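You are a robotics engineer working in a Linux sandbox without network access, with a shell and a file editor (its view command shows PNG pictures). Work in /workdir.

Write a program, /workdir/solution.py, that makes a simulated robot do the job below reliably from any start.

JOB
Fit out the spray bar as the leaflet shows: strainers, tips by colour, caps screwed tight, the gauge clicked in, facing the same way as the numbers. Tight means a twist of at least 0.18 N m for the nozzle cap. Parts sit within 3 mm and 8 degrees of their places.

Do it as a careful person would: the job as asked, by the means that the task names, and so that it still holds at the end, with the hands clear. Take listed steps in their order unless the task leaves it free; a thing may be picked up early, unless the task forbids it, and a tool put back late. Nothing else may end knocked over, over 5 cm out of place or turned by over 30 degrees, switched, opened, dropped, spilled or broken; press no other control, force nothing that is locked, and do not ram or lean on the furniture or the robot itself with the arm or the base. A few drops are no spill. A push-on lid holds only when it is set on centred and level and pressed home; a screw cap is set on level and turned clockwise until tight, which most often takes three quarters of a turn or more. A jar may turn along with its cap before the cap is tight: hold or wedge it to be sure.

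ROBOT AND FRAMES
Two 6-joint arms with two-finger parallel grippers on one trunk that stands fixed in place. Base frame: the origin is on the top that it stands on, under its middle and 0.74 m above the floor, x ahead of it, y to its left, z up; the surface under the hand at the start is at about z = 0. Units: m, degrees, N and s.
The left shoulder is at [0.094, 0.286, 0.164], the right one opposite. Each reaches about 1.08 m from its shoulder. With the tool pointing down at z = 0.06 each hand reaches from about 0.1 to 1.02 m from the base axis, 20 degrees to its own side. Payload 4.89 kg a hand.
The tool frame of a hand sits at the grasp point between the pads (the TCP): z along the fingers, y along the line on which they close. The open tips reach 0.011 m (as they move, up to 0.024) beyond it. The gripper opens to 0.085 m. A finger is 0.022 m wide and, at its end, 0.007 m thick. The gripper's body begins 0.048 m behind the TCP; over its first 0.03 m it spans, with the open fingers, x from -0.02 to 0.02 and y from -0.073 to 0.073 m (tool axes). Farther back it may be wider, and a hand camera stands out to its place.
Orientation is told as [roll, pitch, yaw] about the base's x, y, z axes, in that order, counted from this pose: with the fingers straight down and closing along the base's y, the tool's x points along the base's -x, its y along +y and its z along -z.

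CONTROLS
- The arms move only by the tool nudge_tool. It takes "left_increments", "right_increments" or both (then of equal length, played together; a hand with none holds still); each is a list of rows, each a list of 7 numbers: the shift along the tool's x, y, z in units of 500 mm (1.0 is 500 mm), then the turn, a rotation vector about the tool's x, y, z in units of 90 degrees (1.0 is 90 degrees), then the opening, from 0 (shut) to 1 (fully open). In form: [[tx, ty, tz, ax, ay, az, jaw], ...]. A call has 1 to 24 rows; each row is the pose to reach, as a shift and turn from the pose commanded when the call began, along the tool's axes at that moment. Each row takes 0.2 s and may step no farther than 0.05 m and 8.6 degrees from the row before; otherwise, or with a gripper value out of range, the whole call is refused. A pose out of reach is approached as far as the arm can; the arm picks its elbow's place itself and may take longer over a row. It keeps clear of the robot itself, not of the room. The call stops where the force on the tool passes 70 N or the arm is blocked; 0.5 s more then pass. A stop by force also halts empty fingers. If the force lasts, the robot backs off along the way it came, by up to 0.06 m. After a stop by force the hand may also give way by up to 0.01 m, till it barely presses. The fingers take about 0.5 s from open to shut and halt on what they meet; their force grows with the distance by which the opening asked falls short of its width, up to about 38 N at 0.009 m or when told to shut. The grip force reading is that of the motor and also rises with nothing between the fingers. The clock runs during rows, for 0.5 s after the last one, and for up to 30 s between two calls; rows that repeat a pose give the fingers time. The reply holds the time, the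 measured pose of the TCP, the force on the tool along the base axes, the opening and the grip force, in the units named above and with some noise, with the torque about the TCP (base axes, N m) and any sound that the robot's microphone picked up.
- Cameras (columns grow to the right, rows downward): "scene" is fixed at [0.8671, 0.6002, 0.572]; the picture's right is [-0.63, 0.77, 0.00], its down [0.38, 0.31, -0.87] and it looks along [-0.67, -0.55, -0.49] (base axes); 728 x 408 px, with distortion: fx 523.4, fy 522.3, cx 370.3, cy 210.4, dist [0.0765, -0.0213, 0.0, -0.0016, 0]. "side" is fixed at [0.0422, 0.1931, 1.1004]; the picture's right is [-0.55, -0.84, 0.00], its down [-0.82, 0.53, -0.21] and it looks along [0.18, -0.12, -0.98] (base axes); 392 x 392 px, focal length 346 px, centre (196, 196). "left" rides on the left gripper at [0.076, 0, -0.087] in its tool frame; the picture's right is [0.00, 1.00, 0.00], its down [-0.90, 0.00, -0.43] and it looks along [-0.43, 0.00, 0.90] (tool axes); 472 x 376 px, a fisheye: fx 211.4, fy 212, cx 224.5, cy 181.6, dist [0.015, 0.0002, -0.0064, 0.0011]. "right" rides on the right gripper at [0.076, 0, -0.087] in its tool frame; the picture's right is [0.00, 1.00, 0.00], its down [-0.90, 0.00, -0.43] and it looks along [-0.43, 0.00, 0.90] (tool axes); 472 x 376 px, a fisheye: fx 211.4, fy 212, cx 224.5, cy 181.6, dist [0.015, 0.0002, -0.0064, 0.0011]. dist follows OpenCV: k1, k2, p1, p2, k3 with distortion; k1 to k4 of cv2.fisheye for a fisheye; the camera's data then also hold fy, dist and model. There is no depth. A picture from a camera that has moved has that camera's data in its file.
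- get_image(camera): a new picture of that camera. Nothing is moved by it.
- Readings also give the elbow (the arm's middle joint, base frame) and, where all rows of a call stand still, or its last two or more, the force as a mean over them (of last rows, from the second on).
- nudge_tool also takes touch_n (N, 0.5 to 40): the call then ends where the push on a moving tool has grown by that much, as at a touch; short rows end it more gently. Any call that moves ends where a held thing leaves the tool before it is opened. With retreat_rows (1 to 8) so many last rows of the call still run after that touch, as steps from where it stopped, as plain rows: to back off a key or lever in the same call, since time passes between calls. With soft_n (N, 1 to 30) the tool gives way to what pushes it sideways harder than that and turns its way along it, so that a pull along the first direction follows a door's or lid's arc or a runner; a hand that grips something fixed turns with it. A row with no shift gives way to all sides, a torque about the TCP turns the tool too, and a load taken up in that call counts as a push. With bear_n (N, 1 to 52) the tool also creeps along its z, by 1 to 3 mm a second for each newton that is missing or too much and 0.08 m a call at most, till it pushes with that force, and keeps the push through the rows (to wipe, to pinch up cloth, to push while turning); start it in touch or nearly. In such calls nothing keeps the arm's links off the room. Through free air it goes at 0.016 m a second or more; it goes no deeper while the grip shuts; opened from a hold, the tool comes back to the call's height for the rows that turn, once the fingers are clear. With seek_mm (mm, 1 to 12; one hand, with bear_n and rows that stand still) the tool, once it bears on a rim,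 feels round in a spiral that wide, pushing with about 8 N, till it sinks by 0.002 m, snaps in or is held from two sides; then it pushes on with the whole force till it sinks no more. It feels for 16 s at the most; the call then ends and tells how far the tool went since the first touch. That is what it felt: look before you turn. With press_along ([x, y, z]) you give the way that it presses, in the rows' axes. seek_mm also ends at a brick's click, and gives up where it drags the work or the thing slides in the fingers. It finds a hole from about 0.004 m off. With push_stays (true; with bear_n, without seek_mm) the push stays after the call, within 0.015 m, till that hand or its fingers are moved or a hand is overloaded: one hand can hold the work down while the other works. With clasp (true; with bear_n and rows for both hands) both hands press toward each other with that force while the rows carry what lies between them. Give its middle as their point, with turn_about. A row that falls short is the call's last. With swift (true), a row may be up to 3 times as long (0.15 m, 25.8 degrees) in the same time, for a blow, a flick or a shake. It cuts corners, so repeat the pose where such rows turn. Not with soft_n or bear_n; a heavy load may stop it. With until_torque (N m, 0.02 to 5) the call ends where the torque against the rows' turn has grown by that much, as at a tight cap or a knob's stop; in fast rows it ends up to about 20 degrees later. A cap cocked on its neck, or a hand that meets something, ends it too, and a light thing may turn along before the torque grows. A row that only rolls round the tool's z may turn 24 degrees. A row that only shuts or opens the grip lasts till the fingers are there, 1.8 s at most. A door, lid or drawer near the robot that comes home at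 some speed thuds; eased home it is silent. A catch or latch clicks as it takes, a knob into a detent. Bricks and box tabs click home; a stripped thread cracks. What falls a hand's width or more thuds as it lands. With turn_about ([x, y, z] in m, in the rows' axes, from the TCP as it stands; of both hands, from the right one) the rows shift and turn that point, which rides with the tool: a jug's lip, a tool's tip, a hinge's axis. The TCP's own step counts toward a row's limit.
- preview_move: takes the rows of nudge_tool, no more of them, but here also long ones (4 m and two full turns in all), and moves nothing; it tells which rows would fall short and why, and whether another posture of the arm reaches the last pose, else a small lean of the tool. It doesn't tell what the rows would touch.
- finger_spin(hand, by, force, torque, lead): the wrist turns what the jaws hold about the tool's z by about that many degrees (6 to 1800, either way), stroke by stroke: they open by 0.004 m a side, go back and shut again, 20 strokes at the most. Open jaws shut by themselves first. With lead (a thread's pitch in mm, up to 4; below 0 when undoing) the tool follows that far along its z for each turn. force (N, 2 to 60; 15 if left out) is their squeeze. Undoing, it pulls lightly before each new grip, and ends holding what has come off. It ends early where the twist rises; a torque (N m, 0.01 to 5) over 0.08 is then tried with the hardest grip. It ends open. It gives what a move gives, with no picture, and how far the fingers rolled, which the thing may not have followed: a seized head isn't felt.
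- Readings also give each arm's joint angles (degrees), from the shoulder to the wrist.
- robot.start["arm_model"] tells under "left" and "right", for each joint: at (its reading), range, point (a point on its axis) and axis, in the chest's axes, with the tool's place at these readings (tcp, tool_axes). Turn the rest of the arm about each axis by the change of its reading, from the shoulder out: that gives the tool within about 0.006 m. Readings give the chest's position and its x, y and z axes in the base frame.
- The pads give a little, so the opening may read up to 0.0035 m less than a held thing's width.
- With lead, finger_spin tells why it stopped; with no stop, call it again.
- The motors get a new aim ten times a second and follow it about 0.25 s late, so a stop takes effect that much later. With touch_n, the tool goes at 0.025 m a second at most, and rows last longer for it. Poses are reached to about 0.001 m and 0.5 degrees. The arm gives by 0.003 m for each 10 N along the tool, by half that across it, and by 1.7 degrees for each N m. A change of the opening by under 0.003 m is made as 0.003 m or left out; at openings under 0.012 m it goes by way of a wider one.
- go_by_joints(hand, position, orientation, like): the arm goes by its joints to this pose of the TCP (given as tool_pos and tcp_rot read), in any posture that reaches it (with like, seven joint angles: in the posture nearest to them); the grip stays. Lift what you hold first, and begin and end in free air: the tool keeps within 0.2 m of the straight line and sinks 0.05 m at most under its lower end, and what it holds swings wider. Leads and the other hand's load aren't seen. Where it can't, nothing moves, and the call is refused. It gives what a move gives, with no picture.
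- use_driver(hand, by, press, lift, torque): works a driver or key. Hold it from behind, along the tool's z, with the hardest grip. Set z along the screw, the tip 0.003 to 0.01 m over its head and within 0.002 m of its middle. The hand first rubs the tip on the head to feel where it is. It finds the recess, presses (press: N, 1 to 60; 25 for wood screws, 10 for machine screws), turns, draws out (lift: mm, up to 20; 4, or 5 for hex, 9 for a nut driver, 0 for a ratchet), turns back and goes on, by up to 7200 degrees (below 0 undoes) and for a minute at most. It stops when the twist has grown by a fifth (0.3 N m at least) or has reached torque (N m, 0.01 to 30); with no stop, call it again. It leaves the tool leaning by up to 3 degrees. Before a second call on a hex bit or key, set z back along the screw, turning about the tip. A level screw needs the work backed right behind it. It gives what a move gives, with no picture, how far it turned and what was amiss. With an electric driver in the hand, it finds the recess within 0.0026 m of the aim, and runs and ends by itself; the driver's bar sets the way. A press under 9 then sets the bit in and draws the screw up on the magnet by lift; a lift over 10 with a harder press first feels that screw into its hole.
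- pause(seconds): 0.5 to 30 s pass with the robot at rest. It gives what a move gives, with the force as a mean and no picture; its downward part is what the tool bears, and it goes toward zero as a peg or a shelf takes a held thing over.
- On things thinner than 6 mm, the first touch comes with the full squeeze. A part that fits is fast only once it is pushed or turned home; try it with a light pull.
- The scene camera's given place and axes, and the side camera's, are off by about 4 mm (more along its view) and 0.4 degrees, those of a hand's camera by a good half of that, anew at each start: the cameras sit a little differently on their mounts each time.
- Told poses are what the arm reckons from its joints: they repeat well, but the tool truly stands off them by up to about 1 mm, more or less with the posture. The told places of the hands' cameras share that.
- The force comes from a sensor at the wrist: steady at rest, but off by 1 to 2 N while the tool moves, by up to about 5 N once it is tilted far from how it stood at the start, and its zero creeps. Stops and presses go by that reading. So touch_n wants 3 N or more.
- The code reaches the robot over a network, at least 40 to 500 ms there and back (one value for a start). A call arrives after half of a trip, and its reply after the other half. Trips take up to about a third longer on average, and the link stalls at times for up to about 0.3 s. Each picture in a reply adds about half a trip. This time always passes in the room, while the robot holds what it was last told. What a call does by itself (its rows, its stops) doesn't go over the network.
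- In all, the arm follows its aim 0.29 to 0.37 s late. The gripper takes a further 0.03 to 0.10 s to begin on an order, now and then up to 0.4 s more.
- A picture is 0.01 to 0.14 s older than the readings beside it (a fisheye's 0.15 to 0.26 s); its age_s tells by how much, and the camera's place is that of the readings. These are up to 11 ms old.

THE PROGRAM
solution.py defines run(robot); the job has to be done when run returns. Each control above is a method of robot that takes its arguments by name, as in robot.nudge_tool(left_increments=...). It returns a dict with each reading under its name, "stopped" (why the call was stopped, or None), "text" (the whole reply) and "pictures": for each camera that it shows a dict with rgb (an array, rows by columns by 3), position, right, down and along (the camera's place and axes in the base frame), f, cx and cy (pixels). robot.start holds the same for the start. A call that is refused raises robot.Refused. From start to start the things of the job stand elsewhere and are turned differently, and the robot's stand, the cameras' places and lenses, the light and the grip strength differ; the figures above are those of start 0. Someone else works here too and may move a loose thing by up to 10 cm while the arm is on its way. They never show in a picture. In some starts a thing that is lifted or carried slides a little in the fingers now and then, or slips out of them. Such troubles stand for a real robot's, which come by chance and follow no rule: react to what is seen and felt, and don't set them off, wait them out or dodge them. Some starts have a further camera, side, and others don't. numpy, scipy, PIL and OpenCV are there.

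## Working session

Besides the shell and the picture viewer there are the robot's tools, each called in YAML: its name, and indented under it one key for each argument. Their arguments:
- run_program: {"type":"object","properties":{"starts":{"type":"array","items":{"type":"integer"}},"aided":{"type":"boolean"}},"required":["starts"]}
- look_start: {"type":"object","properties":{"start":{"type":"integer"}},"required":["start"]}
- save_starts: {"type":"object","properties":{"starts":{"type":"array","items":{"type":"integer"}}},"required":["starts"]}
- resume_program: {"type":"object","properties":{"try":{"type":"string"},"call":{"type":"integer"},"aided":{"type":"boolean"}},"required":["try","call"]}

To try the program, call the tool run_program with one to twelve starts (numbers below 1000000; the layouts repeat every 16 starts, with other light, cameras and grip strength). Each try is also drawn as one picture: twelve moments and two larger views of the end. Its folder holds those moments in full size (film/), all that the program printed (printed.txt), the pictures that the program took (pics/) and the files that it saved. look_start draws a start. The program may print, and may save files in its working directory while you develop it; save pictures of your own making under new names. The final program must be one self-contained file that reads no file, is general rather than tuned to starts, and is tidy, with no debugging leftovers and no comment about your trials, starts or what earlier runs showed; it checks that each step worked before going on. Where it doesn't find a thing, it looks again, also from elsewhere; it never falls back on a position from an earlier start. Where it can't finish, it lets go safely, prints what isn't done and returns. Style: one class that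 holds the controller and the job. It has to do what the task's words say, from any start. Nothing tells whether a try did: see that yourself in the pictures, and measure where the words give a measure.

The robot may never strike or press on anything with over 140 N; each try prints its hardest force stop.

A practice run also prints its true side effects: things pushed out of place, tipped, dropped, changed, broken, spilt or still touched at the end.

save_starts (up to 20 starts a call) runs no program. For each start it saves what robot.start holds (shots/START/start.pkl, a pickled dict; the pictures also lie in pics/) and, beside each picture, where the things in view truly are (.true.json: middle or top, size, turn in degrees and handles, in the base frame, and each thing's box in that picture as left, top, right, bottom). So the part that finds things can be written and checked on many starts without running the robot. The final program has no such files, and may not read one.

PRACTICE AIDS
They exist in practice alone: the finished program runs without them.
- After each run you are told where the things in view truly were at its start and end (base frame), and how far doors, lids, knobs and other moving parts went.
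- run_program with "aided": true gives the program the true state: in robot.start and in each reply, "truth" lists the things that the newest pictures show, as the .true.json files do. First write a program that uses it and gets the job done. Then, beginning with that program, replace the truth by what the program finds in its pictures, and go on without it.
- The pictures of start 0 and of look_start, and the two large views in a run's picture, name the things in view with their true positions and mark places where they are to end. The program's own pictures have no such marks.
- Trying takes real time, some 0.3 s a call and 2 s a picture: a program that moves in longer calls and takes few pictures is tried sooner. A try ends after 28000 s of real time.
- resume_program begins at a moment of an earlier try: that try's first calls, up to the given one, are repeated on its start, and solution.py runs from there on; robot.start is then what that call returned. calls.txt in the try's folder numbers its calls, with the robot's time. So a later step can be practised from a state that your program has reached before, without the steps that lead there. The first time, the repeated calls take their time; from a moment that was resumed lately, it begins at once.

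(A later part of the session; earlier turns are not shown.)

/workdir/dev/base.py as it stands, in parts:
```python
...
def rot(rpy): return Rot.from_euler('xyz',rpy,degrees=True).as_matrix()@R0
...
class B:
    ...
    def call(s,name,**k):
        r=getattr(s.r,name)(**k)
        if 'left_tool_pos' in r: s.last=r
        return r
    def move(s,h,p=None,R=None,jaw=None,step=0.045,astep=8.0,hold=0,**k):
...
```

```bash
cd /workdir; ls; ls src dev runs; cat src/a_head.py src/b_geom.py
```

```text
dev
pics
runs
shots
solution.py
src
start0
v
dev:
ba0.py
ba1.py
ba2.py
base.py
cam.py
fcal.py
fit0.py
g.py
kin.py
mont.py
selfc.py
selfc2.py
truth.py

runs:
002_start0
003_start0
004_start0
005_start9

src:
a_head.py
b_geom.py
c_cam.py
"""Fit out the spray bar: strainers, tips by colour, caps screwed tight, then the gauge.

Everything is found with the two hand cameras. Lengths are in metres, angles in degrees.
A part's axis points up as the part sits on the bar.
"""
from itertools import product
from types import SimpleNamespace as Record

import cv2
import numpy as np
from scipy.ndimage import map_coordinates
from scipy.optimize import least_squares, minimize
from scipy.spatial import ConvexHull
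from scipy.spatial.transform import Rotation

MM = 0.001
X, Y, UP = np.eye(3)
HANDS = ("left", "right")
FULL_OPENING = 0.085
DOWN = np.diag([-1.0, 1.0, -1.0])
CIRCLE = np.array([[np.cos(a), np.sin(a), 0.0] for a in np.radians(np.arange(0, 360, 10))])

TABLE_LOW, TABLE_HIGH = np.array([-0.06, -0.62]), np.array([0.76, 0.59])
TIP_COLOURS = ("red", "yellow", "green", "red")  # the leaflet's order for necks 1 to 4
NECK_PLACES = (0.257, 0.192, 0.127, 0.062)       # from the gauge socket, along the bar
NECK_TOP = 0.074


# ---------------------------------------------------------------- geometry

def unit(v):
    v = np.asarray(v, float)
    return v / (np.linalg.norm(v, axis=-1, keepdims=True) + 1e-12)


def norm(v):
    return np.linalg.norm(v, axis=-1)


def turn(axis, degrees):
    """Rotation matrix about an axis."""
    return Rotation.from_rotvec(unit(axis) * np.radians(degrees)).as_matrix()


def rotation_vector(matrix):
    return Rotation.from_matrix(matrix).as_rotvec(degrees=True)


def angle(a, b):
    return np.degrees(np.arccos(np.clip((unit(a) * unit(b)).sum(-1), -1, 1)))


def direction(tilt, heading):
    """Unit vector that leans from the vertical by tilt, toward heading."""
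    t, h = np.radians(tilt), np.radians(heading)
    return np.array([np.sin(t) * np.cos(h), np.sin(t) * np.sin(h), np.cos(t)])


def frame(z, y=None):
    """Right-handed axes (as columns) with this z, and y as near as possible to the given one."""
    z = unit(z)
    if y is None:
        y = Y if abs(z[1]) < 0.9 else X
    x = unit(np.cross(y, z))
    return np.array([x, np.cross(z, x), z]).T


def swing(a, b):
    """The least rotation that takes direction a to direction b."""
    axis = np.cross(a, b)
    return turn(axis if norm(axis) > 1e-9 else frame(a)[:, 0], angle(a, b))


def box(low, high):
    return np.array(list(product(*zip(low, high))), float)


def beads(a, b, count, radius):
    """Spheres (x, y, z, r) in a row from a to b; a and b may be arrays of points."""
    a, b = np.asarray(a, float)[..., None, :], np.asarray(b, float)[..., None, :]
    centres = a + (b - a) * np.linspace(0, 1, count)[:, None]
    return np.concatenate([centres, np.full(centres.shape[:-1] + (1,), radius)], -1)


def gaps(spheres, others):
    """Distance from each of spheres (..., n, 4) to the nearest of others (..., m, 4)."""
    a, b = spheres[..., :3], others[..., :3]
    squares = (a * a).sum(-1)[..., None] + (b * b).sum(-1)[..., None, :] - 2 * a @ np.swapaxes(b, -1, -2)
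    return (np.sqrt(np.maximum(squares, 0)) - others[..., None, :, 3]).min(-1) - spheres[..., 3]


def solid(corners):
    """The bounding planes (normal, offset) of the convex body with these corners."""
    return np.unique(ConvexHull(corners).equations.round(6), axis=0)


def depth_outside(planes, points):
    return (points @ planes[:, :3].T + planes[:, 3]).max(-1)


# ---------------------------------------------------------------- arm and gripper

def read_arm(model, chest):
    """Link lengths of a six-joint arm whose second, third and fourth axes are parallel."""
    point, axis = np.array(model["point"]) + chest, np.array(model["axis"])
    side = np.sign(axis[0, 2])
    across = axis[1] * side
    wrist = point[5] + axis[5] * ((point[6] - point[5]) @ axis[5])
    limits = np.array(model["range"])[[0, 1, 3, 4, 5, 6]] + [4, -4]
    limits[2] = 20, 157   # elbow: neither stretched nor folded up
    limits[4] = 20, 160   # wrist: clear of its singular postures
    return Record(base=point[0], side=side, limits=limits,
                  shoulder=(point[1] - point[0]) @ across, offset=(wrist - point[0]) @ across,
                  upper=norm(np.cross(point[3] - point[1], across)),
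                  fore=norm(np.cross(point[4] - point[3], across)),
                  link=norm(wrist - point[5]), tool=norm(model["tcp"] + chest - wrist))


def inverse(arm, places, axes):
    """Joint angles (n, 6) for tool poses; NaN where out of reach."""
    mirror = np.array([1, arm.side, 1])
    axes = np.reshape(axes, (-1, 3, 3))
    x, z = axes[..., 0] * mirror, axes[..., 2] * mirror
    wrist = (np.reshape(places, (-1, 3)) - arm.base) * mirror - arm.tool * z
    with np.errstate(invalid="ignore", divide="ignore"):
        q1 = np.arctan2(wrist[:, 1], wrist[:, 0]) - np.arcsin(arm.offset / norm(wrist[:, :2]))
        ahead = np.stack([np.cos(q1), np.sin(q1), 0 * q1], 1)
        across = np.cross(UP, ahead)
        link = unit(np.cross(z, across))
        hub = wrist - arm.link * link
        out, high = (hub * ahead).sum(1), hub[:, 2]
        q3 = np.arccos((out ** 2 + high ** 2 - arm.upper ** 2 - arm.fore ** 2) / (2 * arm.upper * arm.fore))
        q2 = np.arctan2(out, high) - np.arctan2(arm.fore * np.sin(q3), arm.upper + arm.fore * np.cos(q3))
        q4 = q2 + q3 + np.arctan2(link[:, 2], (link * ahead).sum(1))
        q5 = np.arccos((z * across).sum(1))
        q6 = np.arctan2(-(x * np.cross(z, link)).sum(1), -(x * link).sum(1))
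    return np.degrees(np.stack([q1, q2, q3, q4, q5, q6], 1))


def forward(arm, joints):
    """Tool places, tool axes and the corners of the arm's skeleton for joint angles (n, 6)."""
    q1, q2, q3, q4, q5, q6 = np.radians(joints).T[..., None]
    mirror = np.array([1, arm.side, 1])
    ahead = np.concatenate([np.cos(q1), np.sin(q1), 0 * q1], 1)
    across = np.cross(UP, ahead)
    elbow = arm.upper * (ahead * np.sin(q2) + UP * np.cos(q2))
    hub = elbow + arm.fore * (ahead * np.sin(q2 + q3) + UP * np.cos(q2 + q3))
    link = ahead * np.cos(q2 + q3 - q4) - UP * np.sin(q2 + q3 - q4)
    z = across * np.cos(q5) + np.cross(across, link) * np.sin(q5)
    x = -link * np.cos(q6) - np.cross(z, link) * np.sin(q6)
    bend = hub + arm.offset * across
    wrist = bend + arm.link * link
    corners = [0 * hub, arm.shoulder * across, elbow + arm.shoulder * across, elbow, hub, bend, wrist]
    skeleton = np.stack(corners, 1) * mirror + arm.base
    x, z = x * mirror, z * mirror
    return skeleton[:, -1] + arm.tool * z, np.stack([x, np.cross(z, x), z], -1), skeleton


def fingertip(opening):
    """How far the fingertips reach beyond the TCP: they swing forward as they close."""
    return np.sqrt(0.0572 ** 2 - (opening / 2 - 0.005) ** 2) - 0.0325


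def finger_boxes(opening):
    """Corners of the pads, and of the fingers behind them, in the tool frame."""
    tip, half = fingertip(opening), opening / 2
    shapes = [box((-0.011, half, tip - 0.0375), (0.011, half + 0.007, tip)),
              box((-0.011, half + 0.004, tip - 0.06), (0.011, half + 0.014, tip - 0.005))]
    return [corners * [1, side, 1] for corners in shapes for side in (1, -1)]


def hand_spheres(opening):
    """Spheres that cover the gripper, its camera and the wrist, in the tool frame; fingers first."""
    tip, half = fingertip(opening) / MM, opening / 2 / MM
    finger = [(x, half + 3.5, tip - 2.7, 3.5) for x in (-8.3, 0, 8.3)]
    finger += [(x, half + 7, tip - back, 7) for x in (-4.5, 4.5) for back in (11, 22)]
    finger += [(0, half + 7, tip - 33, 11), (0, half + 13, tip - 48, 16),
               (0, 37 + 0.55 * half, tip - 74, 19), (0, 56, tip - 102, 20)]
    body = [(0, 0, -72, 26), (81, 0, -103, 27), (-43, 0, -98, 23), (-43, 0, -125, 23)]
    body += [(0, 0, -back, 41) for back in (100, 130, 165, 200, 250)]
    return np.array(finger + [(x, -y, z, r) for x, y, z, r in finger] + body) * MM


def arm_spheres(arm, joints, shape):
    """Spheres of (hand and wrist, forearm and elbow, column and upper arm); shape is the hand's."""
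    places, axes, skeleton = forward(arm, joints)
    base, shoulder, upper, elbow, hub, bend, wrist = np.swapaxes(skeleton, 0, 1)
    hand = np.repeat(shape[None], len(joints), 0)
    hand[..., :3] = places[:, None] + shape[:, :3] @ np.swapaxes(axes, 1, 2)
    groups = ([hand, beads(hub, bend, 4, 0.042), beads(bend, wrist, 3, 0.042)],
              [beads(elbow, hub, 10, 0.04), beads(upper, elbow, 4, 0.058)],
              [beads(base - 0.15 * UP, base - 0.13 * UP, 2, 0.073), beads(base - 0.1 * UP, base + 0.02 * UP, 5, 0.06),
               beads(base, shoulder * 1.2 - base * 0.2, 6, 0.06), beads(shoulder, upper, 12, 0.05)])
    return [np.concatenate(group, 1) for group in groups]
```

```bash
cd /workdir; cat src/c_cam.py; cat dev/base.py; cat dev/cam.py dev/truth.py dev/mont.py
```

```text
# ---------------------------------------------------------------- pictures

def project(shot, points):
    """Pixels (column, row) of points in a fisheye picture."""
    local = (points - shot.eye) @ shot.axes
    radius = norm(local[..., :2]) + 1e-12
    theta = np.arctan2(radius, local[..., 2])
    bent = theta * np.polyval(shot.lens.bend, theta ** 2)
    return local[..., :2] * (bent / radius)[..., None] * shot.lens.focal + shot.lens.centre


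def rays(shot, pixels):
    """Lines of sight through pixels, in the base frame."""
    flat = (np.asarray(pixels) - shot.lens.centre) / shot.lens.focal
    bent = theta = norm(flat) + 1e-12
    for _ in range(5):
        theta = bent / np.polyval(shot.lens.bend, theta ** 2)
    local = np.concatenate([flat * (np.sin(theta) / bent)[..., None], np.cos(theta)[..., None]], -1)
    return local @ shot.axes.T


def at_height(shot, sight, height):
    """Where lines of sight come down to this height (far away for those that don't)."""
    return shot.eye + sight * ((height - shot.eye[2]) / np.minimum(sight[..., 2], -1e-3))[..., None]


def in_frame(lens, pixels, border=4):
    return ((pixels >= border).all(-1) & (pixels <= lens.size - 1 - border).all(-1)
            & (norm(pixels - lens.centre) < lens.circle - border))


def sample(shot, layer, points):
    """Values of one of the picture's layers at points in space."""
    pixels = project(shot, points)
    return map_coordinates(shot.layers[layer], [pixels[..., 1], pixels[..., 0]], order=1, mode="nearest")


def split_layers(rgb, table_colour):
    """Brightness, and how far each pixel leans to each colour, relative to the table top."""
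    r, g, b = np.moveaxis(cv2.GaussianBlur(rgb.astype(np.float32), (0, 0), 0.5) / table_colour, 2, 0)

    def lead(strong, weak):
        return (strong - weak) / (strong + weak + 0.08)

    light = (r + g + b) / 3
    return {"light": light, "log": np.log(light + 0.06), "cool": lead(b, r),
            "blue": np.minimum(lead(b, r), 2.5 * lead(b, g)), "red": lead(r, g),
            "green": np.minimum(lead(g, r), 2.5 * lead(g, b)), "yellow": lead(np.minimum(r, g), b)}


def contrast(shot, layer, high, low, gain):
    """Mean evidence, from -1 to 1, that the layer is higher at the points high than at the points low."""
    step = gain * (sample(shot, layer, high) - sample(shot, layer, low))
    return np.mean(step / (1 + np.abs(step)), -1)


def climb(score, start, steps):
    """The parameters near start with the highest score; steps are their natural scales."""
    steps = np.asarray(steps, float)
    simplex = np.vstack([np.zeros(len(steps)), np.eye(len(steps))])
    best = minimize(lambda u: -score(start + u * steps), simplex[0], method="Nelder-Mead",
                    options={"initial_simplex": simplex, "xatol": 0.02, "fatol": 1e-5})
    return start + best.x * steps, -best.fun


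def pad_edges(opening):
    """Pairs of points just outside and just inside the pads' outline, in the tool frame."""
    tip, half = fingertip(opening), opening / 2
    runs = [((0.011, half + 0.0015, tip), (0.011, half + 0.0055, tip), (0.7, 0, 0.7), 8),
            ((0.009, half, tip), (-0.009, half, tip), (0.3, -0.9, 0.3), 8),
            ((-0.011, half, tip - 0.004), (-0.011, half, tip - 0.03), (-0.2, -1, -0.2), 8),
            ((0.011, half + 0.007, tip - 0.002), (0.011, half + 0.007, tip - 0.007), (0.2, 1, 0.2), 6)]
    points = np.vstack([np.linspace(a, b, count) for a, b, _, count in runs])
    outward = np.vstack([np.tile(unit(way), (count, 1)) for _, _, way, count in runs])
    return np.vstack([points, points * [1, -1, 1]]), np.vstack([outward, outward * [1, -1, 1]])
import numpy as np, cv2, pickle, time
from scipy.spatial.transform import Rotation as Rot
R0=np.diag([-1.,1.,-1.])
def rot(rpy): return Rot.from_euler('xyz',rpy,degrees=True).as_matrix()@R0
def rpy(R): return Rot.from_matrix(R@R0).as_euler('xyz',degrees=True)
class B:
    def __init__(s,robot):
        s.r=robot; s.last=robot.start; s.jaw={h:min(1,robot.start[h+'_opening']/0.085) for h in('left','right')}; s.n=0
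    def pose(s,h): return np.array(s.last[h+'_tool_pos']),rot(s.last[h+'_tcp_rot'])
    def call(s,name,**k):
        r=getattr(s.r,name)(**k)
        if 'left_tool_pos' in r: s.last=r
        return r
    def move(s,h,p=None,R=None,jaw=None,step=0.045,astep=8.0,hold=0,**k):
        if jaw is not None: s.jaw[h]=jaw
        while True:
            p0,Ra=s.pose(h)
            pp=p0 if p is None else np.array(p,float); RR=Ra if R is None else R
            d=Ra.T@(pp-p0); w=Rot.from_matrix(Ra.T@RR).as_rotvec(degrees=True)
            n=int(max(1,np.ceil(np.linalg.norm(d)/step),np.ceil(np.linalg.norm(w)/astep)))
            m=min(n,24-hold)
            rows=[list(d*(i+1)/n/0.5)+list(w*(i+1)/n/90)+[s.jaw[h]] for i in range(m)]
            if m==n: rows+= [rows[-1]]*hold
            r=s.call('nudge_tool',**{h+'_increments':[[float(x) for x in q] for q in rows]},**k)
            if m==n or r['stopped']: return r
    def shot(s,cam,name=None):
        r=s.call('get_image',camera=cam); p=r['pictures'][cam]
        if name: pickle.dump(dict(p,last={k:v for k,v in s.last.items() if k!='pictures'}),open(name+'.pkl','wb'))
        return p
import numpy as np, cv2, pickle
from scipy.spatial.transform import Rotation as Rot
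R0=np.diag([-1.,1.,-1.])
def rot(rpy): return Rot.from_euler('xyz',rpy,degrees=True).as_matrix()@R0
def rv(v): return Rot.from_rotvec(v).as_matrix()
def load(f):
    p=pickle.load(open(f,'rb')); C=np.array([p['right'],p['down'],p['along']]).T
    u,s,vt=np.linalg.svd(C); p['R']=u@vt; p['p']=np.array(p['position']); return p
def proj_c(p,X):
    r=np.hypot(X[...,0],X[...,1])+1e-12; t=np.arctan2(r,X[...,2]); k=p['dist']; t2=t*t
    d=t*(1+t2*(k[0]+t2*(k[1]+t2*(k[2]+t2*k[3]))))/r
    return np.stack([p['f']*d*X[...,0]+p['cx'],p['fy']*d*X[...,1]+p['cy']],-1)
def proj(p,X): return proj_c(p,(X-p['p'])@p['R'])
def ray_c(p,uv):
    uv=np.asarray(uv,float); x=(uv[...,0]-p['cx'])/p['f']; y=(uv[...,1]-p['cy'])/p['fy']; d=np.hypot(x,y)+1e-12; t=d.copy(); k=p['dist']
    for _ in range(8):
        t2=t*t; t=d/(1+t2*(k[0]+t2*(k[1]+t2*(k[2]+t2*k[3]))))
    return np.stack([np.sin(t)*x/d,np.sin(t)*y/d,np.cos(t)],-1)
def ray(p,uv): return ray_c(p,uv)@p['R'].T
def crop(p,X,half=0.025,n=300,interp=cv2.INTER_CUBIC):
    z=np.array(X)-p['p']; d=np.linalg.norm(z); z/=d; x=p['R'][:,0]-z*(p['R'][:,0]@z); x/=np.linalg.norm(x); y=np.cross(z,x)
    g=(np.arange(n)+.5)/n*2*half-half
    P=np.array(X)+g[None,:,None]*x+g[:,None,None]*y
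    uv=proj(p,P).astype(np.float32)
    im=cv2.remap(p['rgb'][:,:,::-1].copy(),uv[...,0],uv[...,1],interp)
    def f(Q):
        v=Q-p['p']; s=d/(v@z); return np.stack([((v@x)*s+half)/(2*half)*n-.5,((v@y)*s+half)/(2*half)*n-.5],-1)
    return im,f
import json,glob,sys,pickle
def things(s):
    out={}
    for f in glob.glob(f'/workdir/shots/{s}/pics/*.true.json'):
        for t in json.load(open(f))['things']:
            out[(t['name'],tuple(t['centre']))]=t
    return [out[k] for k in sorted(out)]
if __name__=='__main__':
  for s in sys.argv[1:]:
    d=pickle.load(open(f'/workdir/shots/{s}/start.pkl','rb'))
    print('==',s,list(d['pictures']),d['left_tool_pos'],d['right_tool_pos'],d['pictures']['scene']['position'], d['arm_model']['left']['point'][0],d['chest position'])
    for t in things(s): print('  ',t['name'],t['centre'],t['size'],t['yaw'],t['tilt'],{k:v for k,v in t.items() if k not in('name','centre','size','yaw','tilt','box','foot_top_z')} or '')
import sys,pickle,cv2,numpy as np,os
def load(f):
    if f.endswith('.pkl'): return pickle.load(open(f,'rb'))['rgb'][:,:,::-1].copy()
    return cv2.imread(f)
def mont(out,files,cols=2,sc=2.0):
    ims=[]
    for f in files:
        im=load(f) if isinstance(f,str) else f
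        im=cv2.resize(im,None,fx=sc,fy=sc,interpolation=cv2.INTER_CUBIC)
        if isinstance(f,str): cv2.putText(im,os.path.basename(f)[:-4],(5,20),0,0.6,(0,255,255),1)
        ims.append(im)
    H=max(i.shape[0] for i in ims);W=max(i.shape[1] for i in ims)
    ims=[cv2.copyMakeBorder(i,0,H-i.shape[0],0,W-i.shape[1],0) for i in ims]
    while len(ims)%cols: ims.append(np.zeros_like(ims[0]))
    cv2.imwrite(out,np.vstack([np.hstack(ims[i:i+cols]) for i in range(0,len(ims),cols)]))
if __name__=='__main__': mont(sys.argv[1],sys.argv[4:],int(sys.argv[2]),float(sys.argv[3]))
```

View /workdir/start0/pics/000_scene.png

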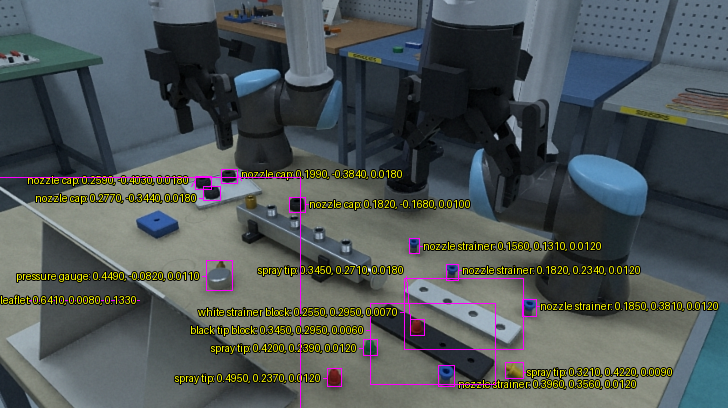

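```bash
cd /workdir; for s in 0 1 2 3 4 5 6 7; do python3 dev/truth.py $s | cut -c1-150; done | head -150; ls v | head -80; ls runs/004_start0 | head -80
```

```text
== 0 ['scene', 'right', 'left', 'side'] [0.462, 0.3837, 0.3464] [0.4745, -0.0217, 0.2998] [0.8671 0.6002 0.572 ] [0.06, 0.42, 0.0] [0.0, 0.0001, 0.163
   black tip block [0.345, 0.295, 0.006] [0.196, 0.048, 0.012] -90.0 0 
   leaflet [0.641, 0.008, 0.133] [0.42, 0.193, 0.265] -89.0 0 
   nozzle cap [0.182, -0.168, 0.01] [0.034, 0.034, 0.019] 21.0 0 
   nozzle cap [0.199, -0.384, 0.018] [0.034, 0.034, 0.019] -96.0 0 
   nozzle cap [0.259, -0.403, 0.018] [0.034, 0.034, 0.019] -74.0 0 
   nozzle cap [0.277, -0.344, 0.018] [0.034, 0.034, 0.019] -85.0 0 
   nozzle strainer [0.156, 0.131, 0.012] [0.021, 0.021, 0.024] 176.0 0 
   nozzle strainer [0.182, 0.234, 0.012] [0.021, 0.021, 0.024] 30.0 0 
   nozzle strainer [0.185, 0.381, 0.012] [0.021, 0.021, 0.024] -31.0 0 
   nozzle strainer [0.396, 0.356, 0.012] [0.021, 0.021, 0.024] 11.0 0 
   pressure gauge [0.449, -0.082, 0.011] [0.04, 0.022, 0.07] 140.0 90 
   spray tip [0.321, 0.422, 0.009] [0.021, 0.021, 0.024] 70.0 108 
   spray tip [0.345, 0.271, 0.018] [0.021, 0.021, 0.024] -90.0 0 
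   spray tip [0.42, 0.239, 0.012] [0.021, 0.021, 0.024] 71.0 0 
   spray tip [0.495, 0.237, 0.012] [0.021, 0.021, 0.024] 176.0 0 
   white strainer block [0.255, 0.295, 0.007] [0.196, 0.048, 0.013] -90.0 0 
== 1 ['scene', 'right', 'left', 'side'] [0.5881, 0.4895, 0.2908] [0.5594, -0.0478, 0.326] [-0.0124 -0.809   0.5804] [0.06, 0.42, 0.0] [-0.0001, 0.0001
   black tip block [0.345, 0.345, 0.006] [0.196, 0.048, 0.012] -90.0 0 
   blue gauge block [0.425, -0.27, 0.011] [0.07, 0.052, 0.021] -90.0 0 
   leaflet [0.539, 0.056, 0.133] [0.42, 0.193, 0.265] -89.0 0 
   nozzle cap [0.191, -0.369, 0.01] [0.034, 0.034, 0.019] -118.0 0 
   nozzle cap [0.216, -0.163, 0.018] [0.034, 0.034, 0.019] 6.0 0 
   nozzle cap [0.259, -0.372, 0.01] [0.034, 0.034, 0.019] 94.0 0 
   nozzle cap [0.282, -0.177, 0.018] [0.034, 0.034, 0.019] -95.0 0 
   nozzle strainer [0.106, 0.229, 0.012] [0.021, 0.021, 0.024] -84.0 0 
   nozzle strainer [0.191, 0.201, 0.012] [0.021, 0.021, 0.024] -171.0 0 
   nozzle strainer [0.255, 0.321, 0.017] [0.021, 0.021, 0.024] -90.0 0 
   nozzle strainer [0.27, 0.512, 0.012] [0.021, 0.021, 0.024] 139.0 0 
   pressure gauge [0.488, -0.341, 0.011] [0.04, 0.022, 0.07] 169.0 90 
   spray tip [0.345, 0.273, 0.018] [0.021, 0.021, 0.024] -90.0 0 
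   spray tip [0.349, 0.537, 0.012] [0.021, 0.021, 0.024] 14.0 0 
   spray tip [0.398, 0.276, 0.012] [0.021, 0.021, 0.024] 114.0 0 
   spray tip [0.422, 0.351, 0.012] [0.021, 0.021, 0.024] -45.0 0 
== 2 ['scene', 'right', 'left', 'side'] [0.5358, 0.1666, 0.3722] [0.6699, -0.2488, 0.2745] [ 0.2982 -0.9807  0.404 ] [0.06, 0.42, 0.0] [0.0001, -0.000
   black tip block [0.295, 0.245, 0.006] [0.196, 0.048, 0.012] -90.0 0 
   blue gauge block [0.375, -0.37, 0.011] [0.07, 0.052, 0.021] -90.0 0 
   leaflet [0.596, -0.154, 0.133] [0.42, 0.193, 0.265] -91.0 0 
   nozzle cap [0.171, -0.37, 0.018] [0.034, 0.034, 0.019] 167.0 0 
   nozzle cap [0.239, -0.348, 0.018] [0.034, 0.034, 0.019] -72.0 0 
   nozzle cap [0.363, -0.261, 0.01] [0.034, 0.034, 0.019] -19.0 0 
   nozzle cap [0.478, -0.417, 0.01] [0.034, 0.034, 0.019] 72.0 0 
   nozzle strainer [0.097, 0.239, 0.017] [0.021, 0.021, 0.024] -56.0 0 
   nozzle strainer [0.123, 0.199, 0.017] [0.021, 0.021, 0.024] -56.0 0 
   nozzle strainer [0.15, 0.159, 0.017] [0.021, 0.021, 0.024] -56.0 0 
   nozzle strainer [0.2, 0.066, 0.008] [0.021, 0.021, 0.024] -168.0 80 
   pressure gauge [0.434, -0.273, 0.011] [0.04, 0.022, 0.07] 16.0 90 
   spray tip [0.227, 0.328, 0.012] [0.021, 0.021, 0.024] -75.0 0 
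   spray tip [0.275, 0.095, 0.012] [0.021, 0.021, 0.024] -76.0 0 
   spray tip [0.356, 0.266, 0.012] [0.021, 0.021, 0.024] 128.0 0 
   spray tip [0.381, 0.15, 0.012] [0.021, 0.021, 0.024] -75.0 0 
== 3 ['scene', 'right', 'left', 'side'] [0.576, 0.4089, 0.3173] [0.6291, -0.2466, 0.2796] [-0.0954  0.0019  0.8439] [0.06, 0.42, 0.0] [-0.0001, -0.000
   black tip block [0.439, 0.26, 0.006] [0.196, 0.048, 0.012] -91.0 0 
   blue gauge block [0.425, -0.32, 0.011] [0.07, 0.052, 0.021] -90.0 0 
   leaflet [0.596, -0.027, 0.133] [0.42, 0.193, 0.265] -86.0 0 
   nozzle cap [0.05, -0.26, 0.01] [0.034, 0.034, 0.019] 106.0 0 
   nozzle cap [0.189, -0.461, 0.01] [0.034, 0.034, 0.019] 129.0 0 
   nozzle cap [0.262, -0.199, 0.01] [0.034, 0.034, 0.019] 21.0 0 
   nozzle cap [0.326, -0.345, 0.018] [0.034, 0.034, 0.019] 85.0 0 
   nozzle strainer [0.113, 0.147, 0.012] [0.021, 0.021, 0.024] 3.0 0 
   nozzle strainer [0.181, 0.359, 0.012] [0.021, 0.021, 0.024] -4.0 0 
   nozzle strainer [0.272, 0.248, 0.017] [0.021, 0.021, 0.024] -94.0 0 
   nozzle strainer [0.276, 0.296, 0.017] [0.021, 0.021, 0.024] -94.0 0 
   pressure gauge [0.433, -0.374, 0.035] [0.04, 0.022, 0.07] 92.0 0 
   spray tip [0.356, 0.247, 0.012] [0.021, 0.021, 0.024] 23.0 0 
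   spray tip [0.357, 0.178, 0.012] [0.021, 0.021, 0.024] 11.0 0 
   spray tip [0.439, 0.236, 0.018] [0.021, 0.021, 0.024] -91.0 0 
   spray tip [0.475, 0.333, 0.011] [0.021, 0.021, 0.024] 67.0 41 
== 4 ['scene', 'right', 'left', 'side'] [0.5495, 0.2924, 0.366] [0.553, -0.0917, 0.3317] [0.5775 0.8968 0.4904] [0.06, 0.42, 0.0] [0.0, 0.0001, 0.1639
   black tip block [0.339, 0.27, 0.006] [0.196, 0.048, 0.012] -87.0 0 
   blue gauge block [0.425, -0.32, 0.011] [0.07, 0.052, 0.021] -90.0 0 
   leaflet [0.593, -0.108, 0.133] [0.42, 0.193, 0.265] -89.0 0 
   nozzle cap [0.233, -0.094, 0.01] [0.034, 0.034, 0.019] 150.0 0 
   nozzle cap [0.247, -0.206, 0.01] [0.034, 0.034, 0.019] -91.0 0 
   nozzle cap [0.283, -0.345, 0.018] [0.034, 0.034, 0.019] 16.0 0 
   nozzle cap [0.344, -0.368, 0.018] [0.034, 0.034, 0.019] 26.0 0 
   nozzle strainer [0.175, 0.293, 0.008] [0.021, 0.021, 0.024] 143.0 80 
   nozzle strainer [0.18, 0.187, 0.012] [0.021, 0.021, 0.024] -159.0 0 
   nozzle strainer [0.189, 0.394, 0.017] [0.021, 0.021, 0.024] -68.0 0 
   nozzle strainer [0.207, 0.349, 0.017] [0.021, 0.021, 0.024] -68.0 0 
   pressure gauge [0.474, -0.406, 0.011] [0.04, 0.022, 0.07] 117.0 90 
   spray tip [0.324, 0.436, 0.012] [0.021, 0.021, 0.024] 93.0 0 
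   spray tip [0.343, 0.198, 0.018] [0.021, 0.021, 0.024] -51.0 0 
   spray tip [0.386, 0.076, 0.012] [0.021, 0.021, 0.024] 179.0 0 
   spray tip [0.508, 0.259, 0.012] [0.021, 0.021, 0.024] 99.0 0 
== 5 ['scene', 'right', 'left', 'side'] [0.4989, 0.2565, 0.3162] [0.5272, -0.1931, 0.3655] [0.9197 0.6011 0.5925] [0.06, 0.42, 0.0] [0.0001, -0.0001, 
   black tip block [0.345, 0.295, 0.006] [0.196, 0.048, 0.012] -90.0 0 
   blue gauge block [0.425, -0.32, 0.011] [0.07, 0.052, 0.021] -90.0 0 
   leaflet [0.583, 0.014, 0.133] [0.42, 0.193, 0.265] -83.0 0 
   nozzle cap [0.181, -0.364, 0.018] [0.034, 0.034, 0.019] 69.0 0 
   nozzle cap [0.201, -0.289, 0.018] [0.034, 0.034, 0.019] -117.0 0 
   nozzle cap [0.288, -0.265, 0.01] [0.034, 0.034, 0.019] 21.0 0 
   nozzle cap [0.414, -0.431, 0.01] [0.034, 0.034, 0.019] -103.0 0 
   nozzle strainer [0.16, 0.247, 0.017] [0.021, 0.021, 0.024] -68.0 0 
   nozzle strainer [0.178, 0.202, 0.017] [0.021, 0.021, 0.024] -68.0 0 
   nozzle strainer [0.277, 0.225, 0.012] [0.021, 0.021, 0.024] 97.0 0 
   nozzle strainer [0.301, 0.429, 0.012] [0.021, 0.021, 0.024] -154.0 0 
   pressure gauge [0.557, -0.336, 0.011] [0.04, 0.022, 0.07] 125.0 90 
   spray tip [0.278, 0.175, 0.012] [0.021, 0.021, 0.024] -33.0 0 
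   spray tip [0.424, 0.225, 0.012] [0.021, 0.021, 0.024] 74.0 0 
   spray tip [0.532, 0.358, 0.012] [0.021, 0.021, 0.024] -78.0 0 
   spray tip [0.542, 0.271, 0.012] [0.021, 0.021, 0.024] -39.0 0 
== 6 ['scene', 'right', 'left', 'side'] [0.5054, 0.2433, 0.3116] [0.4598, -0.1191, 0.3732] [0.5913 0.8074 0.5181] [0.06, 0.42, 0.0] [0.0, 0.0, 0.1639]
   black tip block [0.345, 0.295, 0.006] [0.196, 0.048, 0.012] -90.0 0 
   blue gauge block [0.395, -0.252, 0.011] [0.07, 0.052, 0.021] -70.0 0 
   leaflet [0.569, -0.082, 0.133] [0.42, 0.193, 0.265] -90.0 0 
   nozzle cap [0.129, -0.23, 0.018] [0.034, 0.034, 0.019] -27.0 0 
   nozzle cap [0.183, -0.382, 0.01] [0.034, 0.034, 0.019] -63.0 0 
   nozzle cap [0.242, -0.217, 0.018] [0.034, 0.034, 0.019] 121.0 0 
   nozzle cap [0.362, -0.407, 0.01] [0.034, 0.034, 0.019] 86.0 0 
   nozzle strainer [0.032, 0.135, 0.012] [0.021, 0.021, 0.024] -19.0 0 
   nozzle strainer [0.154, 0.332, 0.012] [0.021, 0.021, 0.024] -170.0 0 
   nozzle strainer [0.211, 0.419, 0.012] [0.021, 0.021, 0.024] -94.0 0 
   nozzle strainer [0.255, 0.271, 0.017] [0.021, 0.021, 0.024] -90.0 0 
   pressure gauge [0.335, -0.318, 0.011] [0.04, 0.022, 0.07] 144.0 90 
   spray tip [0.345, 0.223, 0.018] [0.021, 0.021, 0.024] -90.0 0 
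   spray tip [0.345, 0.271, 0.018] [0.021, 0.021, 0.024] -90.0 0 
   spray tip [0.399, 0.296, 0.012] [0.021, 0.021, 0.024] -25.0 0 
   spray tip [0.497, 0.351, 0.012] [0.021, 0.021, 0.024] -175.0 0 
== 7 ['scene', 'right', 'left', 'side'] [0.5263, 0.1955, 0.3009] [0.6404, -0.4325, 0.3116] [0.1516 0.8177 0.4458] [0.06, 0.42, 0.0] [-0.0001, -0.0002,
   black tip block [0.359, 0.201, 0.006] [0.196, 0.048, 0.012] -84.0 0 
   blue gauge block [0.425, -0.42, 0.011] [0.07, 0.052, 0.021] -90.0 0 
   leaflet [0.582, -0.063, 0.133] [0.42, 0.193, 0.265] -83.0 0 
   nozzle cap [0.075, -0.263, 0.01] [0.034, 0.034, 0.019] -57.0 0 
   nozzle cap [0.273, -0.439, 0.018] [0.034, 0.034, 0.019] -75.0 0 
   nozzle cap [0.336, -0.413, 0.018] [0.034, 0.034, 0.019] -65.0 0 
   nozzle cap [0.362, -0.548, 0.01] [0.034, 0.034, 0.019] 155.0 0 
   nozzle strainer [0.129, 0.021, 0.012] [0.021, 0.021, 0.024] -5.0 0 
   nozzle strainer [0.14, 0.109, 0.012] [0.021, 0.021, 0.024] 156.0 0 
   nozzle strainer [0.154, 0.198, 0.012] [0.021, 0.021, 0.024] -85.0 0 
   nozzle strainer [0.182, 0.319, 0.012] [0.021, 0.021, 0.024] -113.0 0 
   pressure gauge [0.539, -0.324, 0.011] [0.04, 0.022, 0.07] -90.0 90 
   spray tip [0.168, 0.044, 0.012] [0.021, 0.021, 0.024] 176.0 0 
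   spray tip [0.243, 0.331, 0.012] [0.021, 0.021, 0.024] 119.0 0 
   spray tip [0.32, 0.106, 0.009] [0.021, 0.021, 0.024] -91.0 108 
   spray tip [0.417, 0.207, 0.009] [0.021, 0.021, 0.024] 88.0 108 
a.png
b.png
c.png
sc0.png
sc1.png
sc2.png
sc3.png
Ljaw0.14.pkl
Ljaw0.2.pkl
Ljaw0.3.pkl
Ljaw0.4.pkl
Ljaw0.47.pkl
Ljaw0.6.pkl
Ljaw0.8.pkl
Ljaw0.pkl
Ljaw1.pkl
Rjaw0.14.pkl
Rjaw0.2.pkl
Rjaw0.3.pkl
Rjaw0.4.pkl
Rjaw0.47.pkl
Rjaw0.6.pkl
Rjaw0.8.pkl
Rjaw0.pkl
Rjaw1.pkl
calls.txt
cap_0_a.pkl
cap_0_b.pkl
cap_0_d.pkl
cap_90_a.pkl
cap_90_b.pkl
cap_90_d.pkl
film
film.png
gauge_-70_a.pkl
gauge_-70_b.pkl
gauge_-70_d.pkl
gauge_0_a.pkl
gauge_0_b.pkl
gauge_0_d.pkl
gauge_80_a.pkl
gauge_80_b.pkl
gauge_80_d.pkl
grn_-80_a.pkl
grn_-80_b.pkl
grn_-80_d.pkl
grn_0_a.pkl
grn_0_b.pkl
grn_0_c.pkl
grn_0_d.pkl
grn_90_a.pkl
grn_90_b.pkl
grn_90_d.pkl
lie_-70_a.pkl
lie_-70_b.pkl
lie_-70_d.pkl
lie_0_a.pkl
lie_0_b.pkl
lie_0_d.pkl
lie_150_a.pkl
lie_150_b.pkl
lie_150_c.pkl
lie_150_d.pkl
lie_90_a.pkl
lie_90_b.pkl
lie_90_d.pkl
neckL_-70_a.pkl
neckL_-70_b.pkl
neckL_-70_d.pkl
neckL_0_a.pkl
neckL_0_b.pkl
neckL_0_c.pkl
neckL_0_d.pkl
neckL_150_a.pkl
neckL_150_b.pkl
neckL_150_d.pkl
neckL_80_a.pkl
neckL_80_b.pkl
neckL_80_d.pkl
neckR_-150_a.pkl
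neckR_-150_b.pkl
neckR_-150_d.pkl
neckR_-70_a.pkl
neckR_-70_b.pkl
neckR_-70_d.pkl
neckR_0_a.pkl
neckR_0_b.pkl
```

```bash
cd /workdir; cat > dev/exp1.py <<'EOF'
import sys
def tipz(w): return np.sqrt(0.0572**2-(w/2-0.005)**2)-0.0325
def run(robot):
    b=B(robot); L='left'; R='right'
    def rep(h,t,r=None):
        r=r or b.last
        print(t,r[h+'_tool_pos'],r[h+'_tcp_rot'],'F',r[h+'_wrist_force'],'T',r[h+'_wrist_torque'],'op',r[h+'_opening'],'gf',r[h+'_grasp_force'],r['stopped'])
    def tr(name,r):
        for t in r.get('truth',[]) if isinstance(r.get('truth'),list) else r['truth']['things']:
            if name in t['name']: print('   ',t['name'],t['centre'],t['tilt'],t['yaw'])
    def look(h,name,what=None):
        r=b.call('get_image',camera=h); p=r['pictures'][h]
        pickle.dump(dict(p,last={k:v for k,v in b.last.items() if k!='pictures'},truth=r.get('truth')),open(name+'.pkl','wb'))
        if what: tr(what,r)
    Rd=rot([0,0,0])
    b.move(R,[0.47,-0.1,0.42]); b.move(R,[0.42,-0.45,0.35])
    N=np.array([0.300,0.085,0.074])
    # strainer
    S=np.array([0.396,0.356,0.024]); g=tipz(0.021)-0.006
    b.move(L,S+[0,0,0.07],Rd,jaw=0.5,hold=2); b.move(L,S+[0,0,g],hold=2); rep(L,'at')
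    b.move(L,jaw=0.0); rep(L,'grip'); print(b.last['text'])
    b.move(L,S+[0,0,0.12],hold=2); rep(L,'lift'); look(L,'s_held','strainer')
    b.move(L,N+[0,0,0.024+g+0.02],hold=3); look(L,'s_hover20','strainer')
    b.move(L,N+[0,0,0.024+g+0.005],hold=3); look(L,'s_hover5')
    b.move(L,N+[0,0,0.003+g],touch_n=5); rep(L,'ins'); print(b.last['text']); look(L,'s_in','strainer')
    b.move(L,jaw=0.45,hold=2); b.move(L,N+[0,0,0.06],hold=3); look(L,'s_done','strainer')
    b.move(L,N+[0,0,0.12])
    # tip
    T=np.array([0.495,0.237,0.024]); g=tipz(0.013)-0.012
    b.move(L,T+[0,0,0.15],Rd,jaw=0.5);b.move(L,T+[0,0,0.07],hold=2); b.move(L,T+[0,0,g],hold=2); rep(L,'at')
    b.move(L,jaw=0.0); rep(L,'grip')
    b.move(L,T+[0,0,0.12],hold=2); rep(L,'lift'); look(L,'t_held','tip')
    b.move(L,N+[0,0,0.003+0.024+g+0.02],hold=3); look(L,'t_hover20','tip')
    b.move(L,N+[0,0,0.003+0.024+g+0.005],hold=3); look(L,'t_hover5')
    b.move(L,N+[0,0,0.003+0.018+g-0.004],touch_n=5); rep(L,'ins'); print(b.last['text']); look(L,'t_in','tip')
    b.move(L,jaw=0.45,hold=2); b.move(L,N+[0,0,0.08],hold=3); look(L,'t_done','tip')
    b.move(L,N+[0,0,0.15]); b.move(L,[0.42,0.5,0.33])
    # cap
    C=np.array([0.277,-0.344,0.027]); g=tipz(0.034)-0.013
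    b.move(R,C+[0,0,0.1],Rd,jaw=0.65,hold=2); b.move(R,C+[0,0,g],hold=2); rep(R,'at')
    b.move(R,jaw=0.0); rep(R,'grip')
    b.move(R,C+[0,0,0.15],hold=2); look(R,'c_held','cap')
    b.move(R,N+[0,0,0.021+0.019+g+0.02],hold=3); look(R,'c_hover20','cap')
    b.move(R,N+[0,0,0.021+0.019+g+0.005],hold=3); look(R,'c_hover5')
    b.move(R,N+[0,0,g],touch_n=5); rep(R,'ins'); print(b.last['text']); look(R,'c_in','cap')
    for i in range(3):
        r=b.call('finger_spin',hand=R,by=720,force=20,torque=0.3,lead=2); print(r['text']); rep(R,'spun'); look(R,'c_spun%d'%i,'cap')
    b.move(R,jaw=0.7,hold=2); b.move(R,N+[0,0,0.08],hold=3); look(R,'c_done','cap')
EOF
cat dev/base.py dev/exp1.py > solution.py
```

```text
(no output)
```

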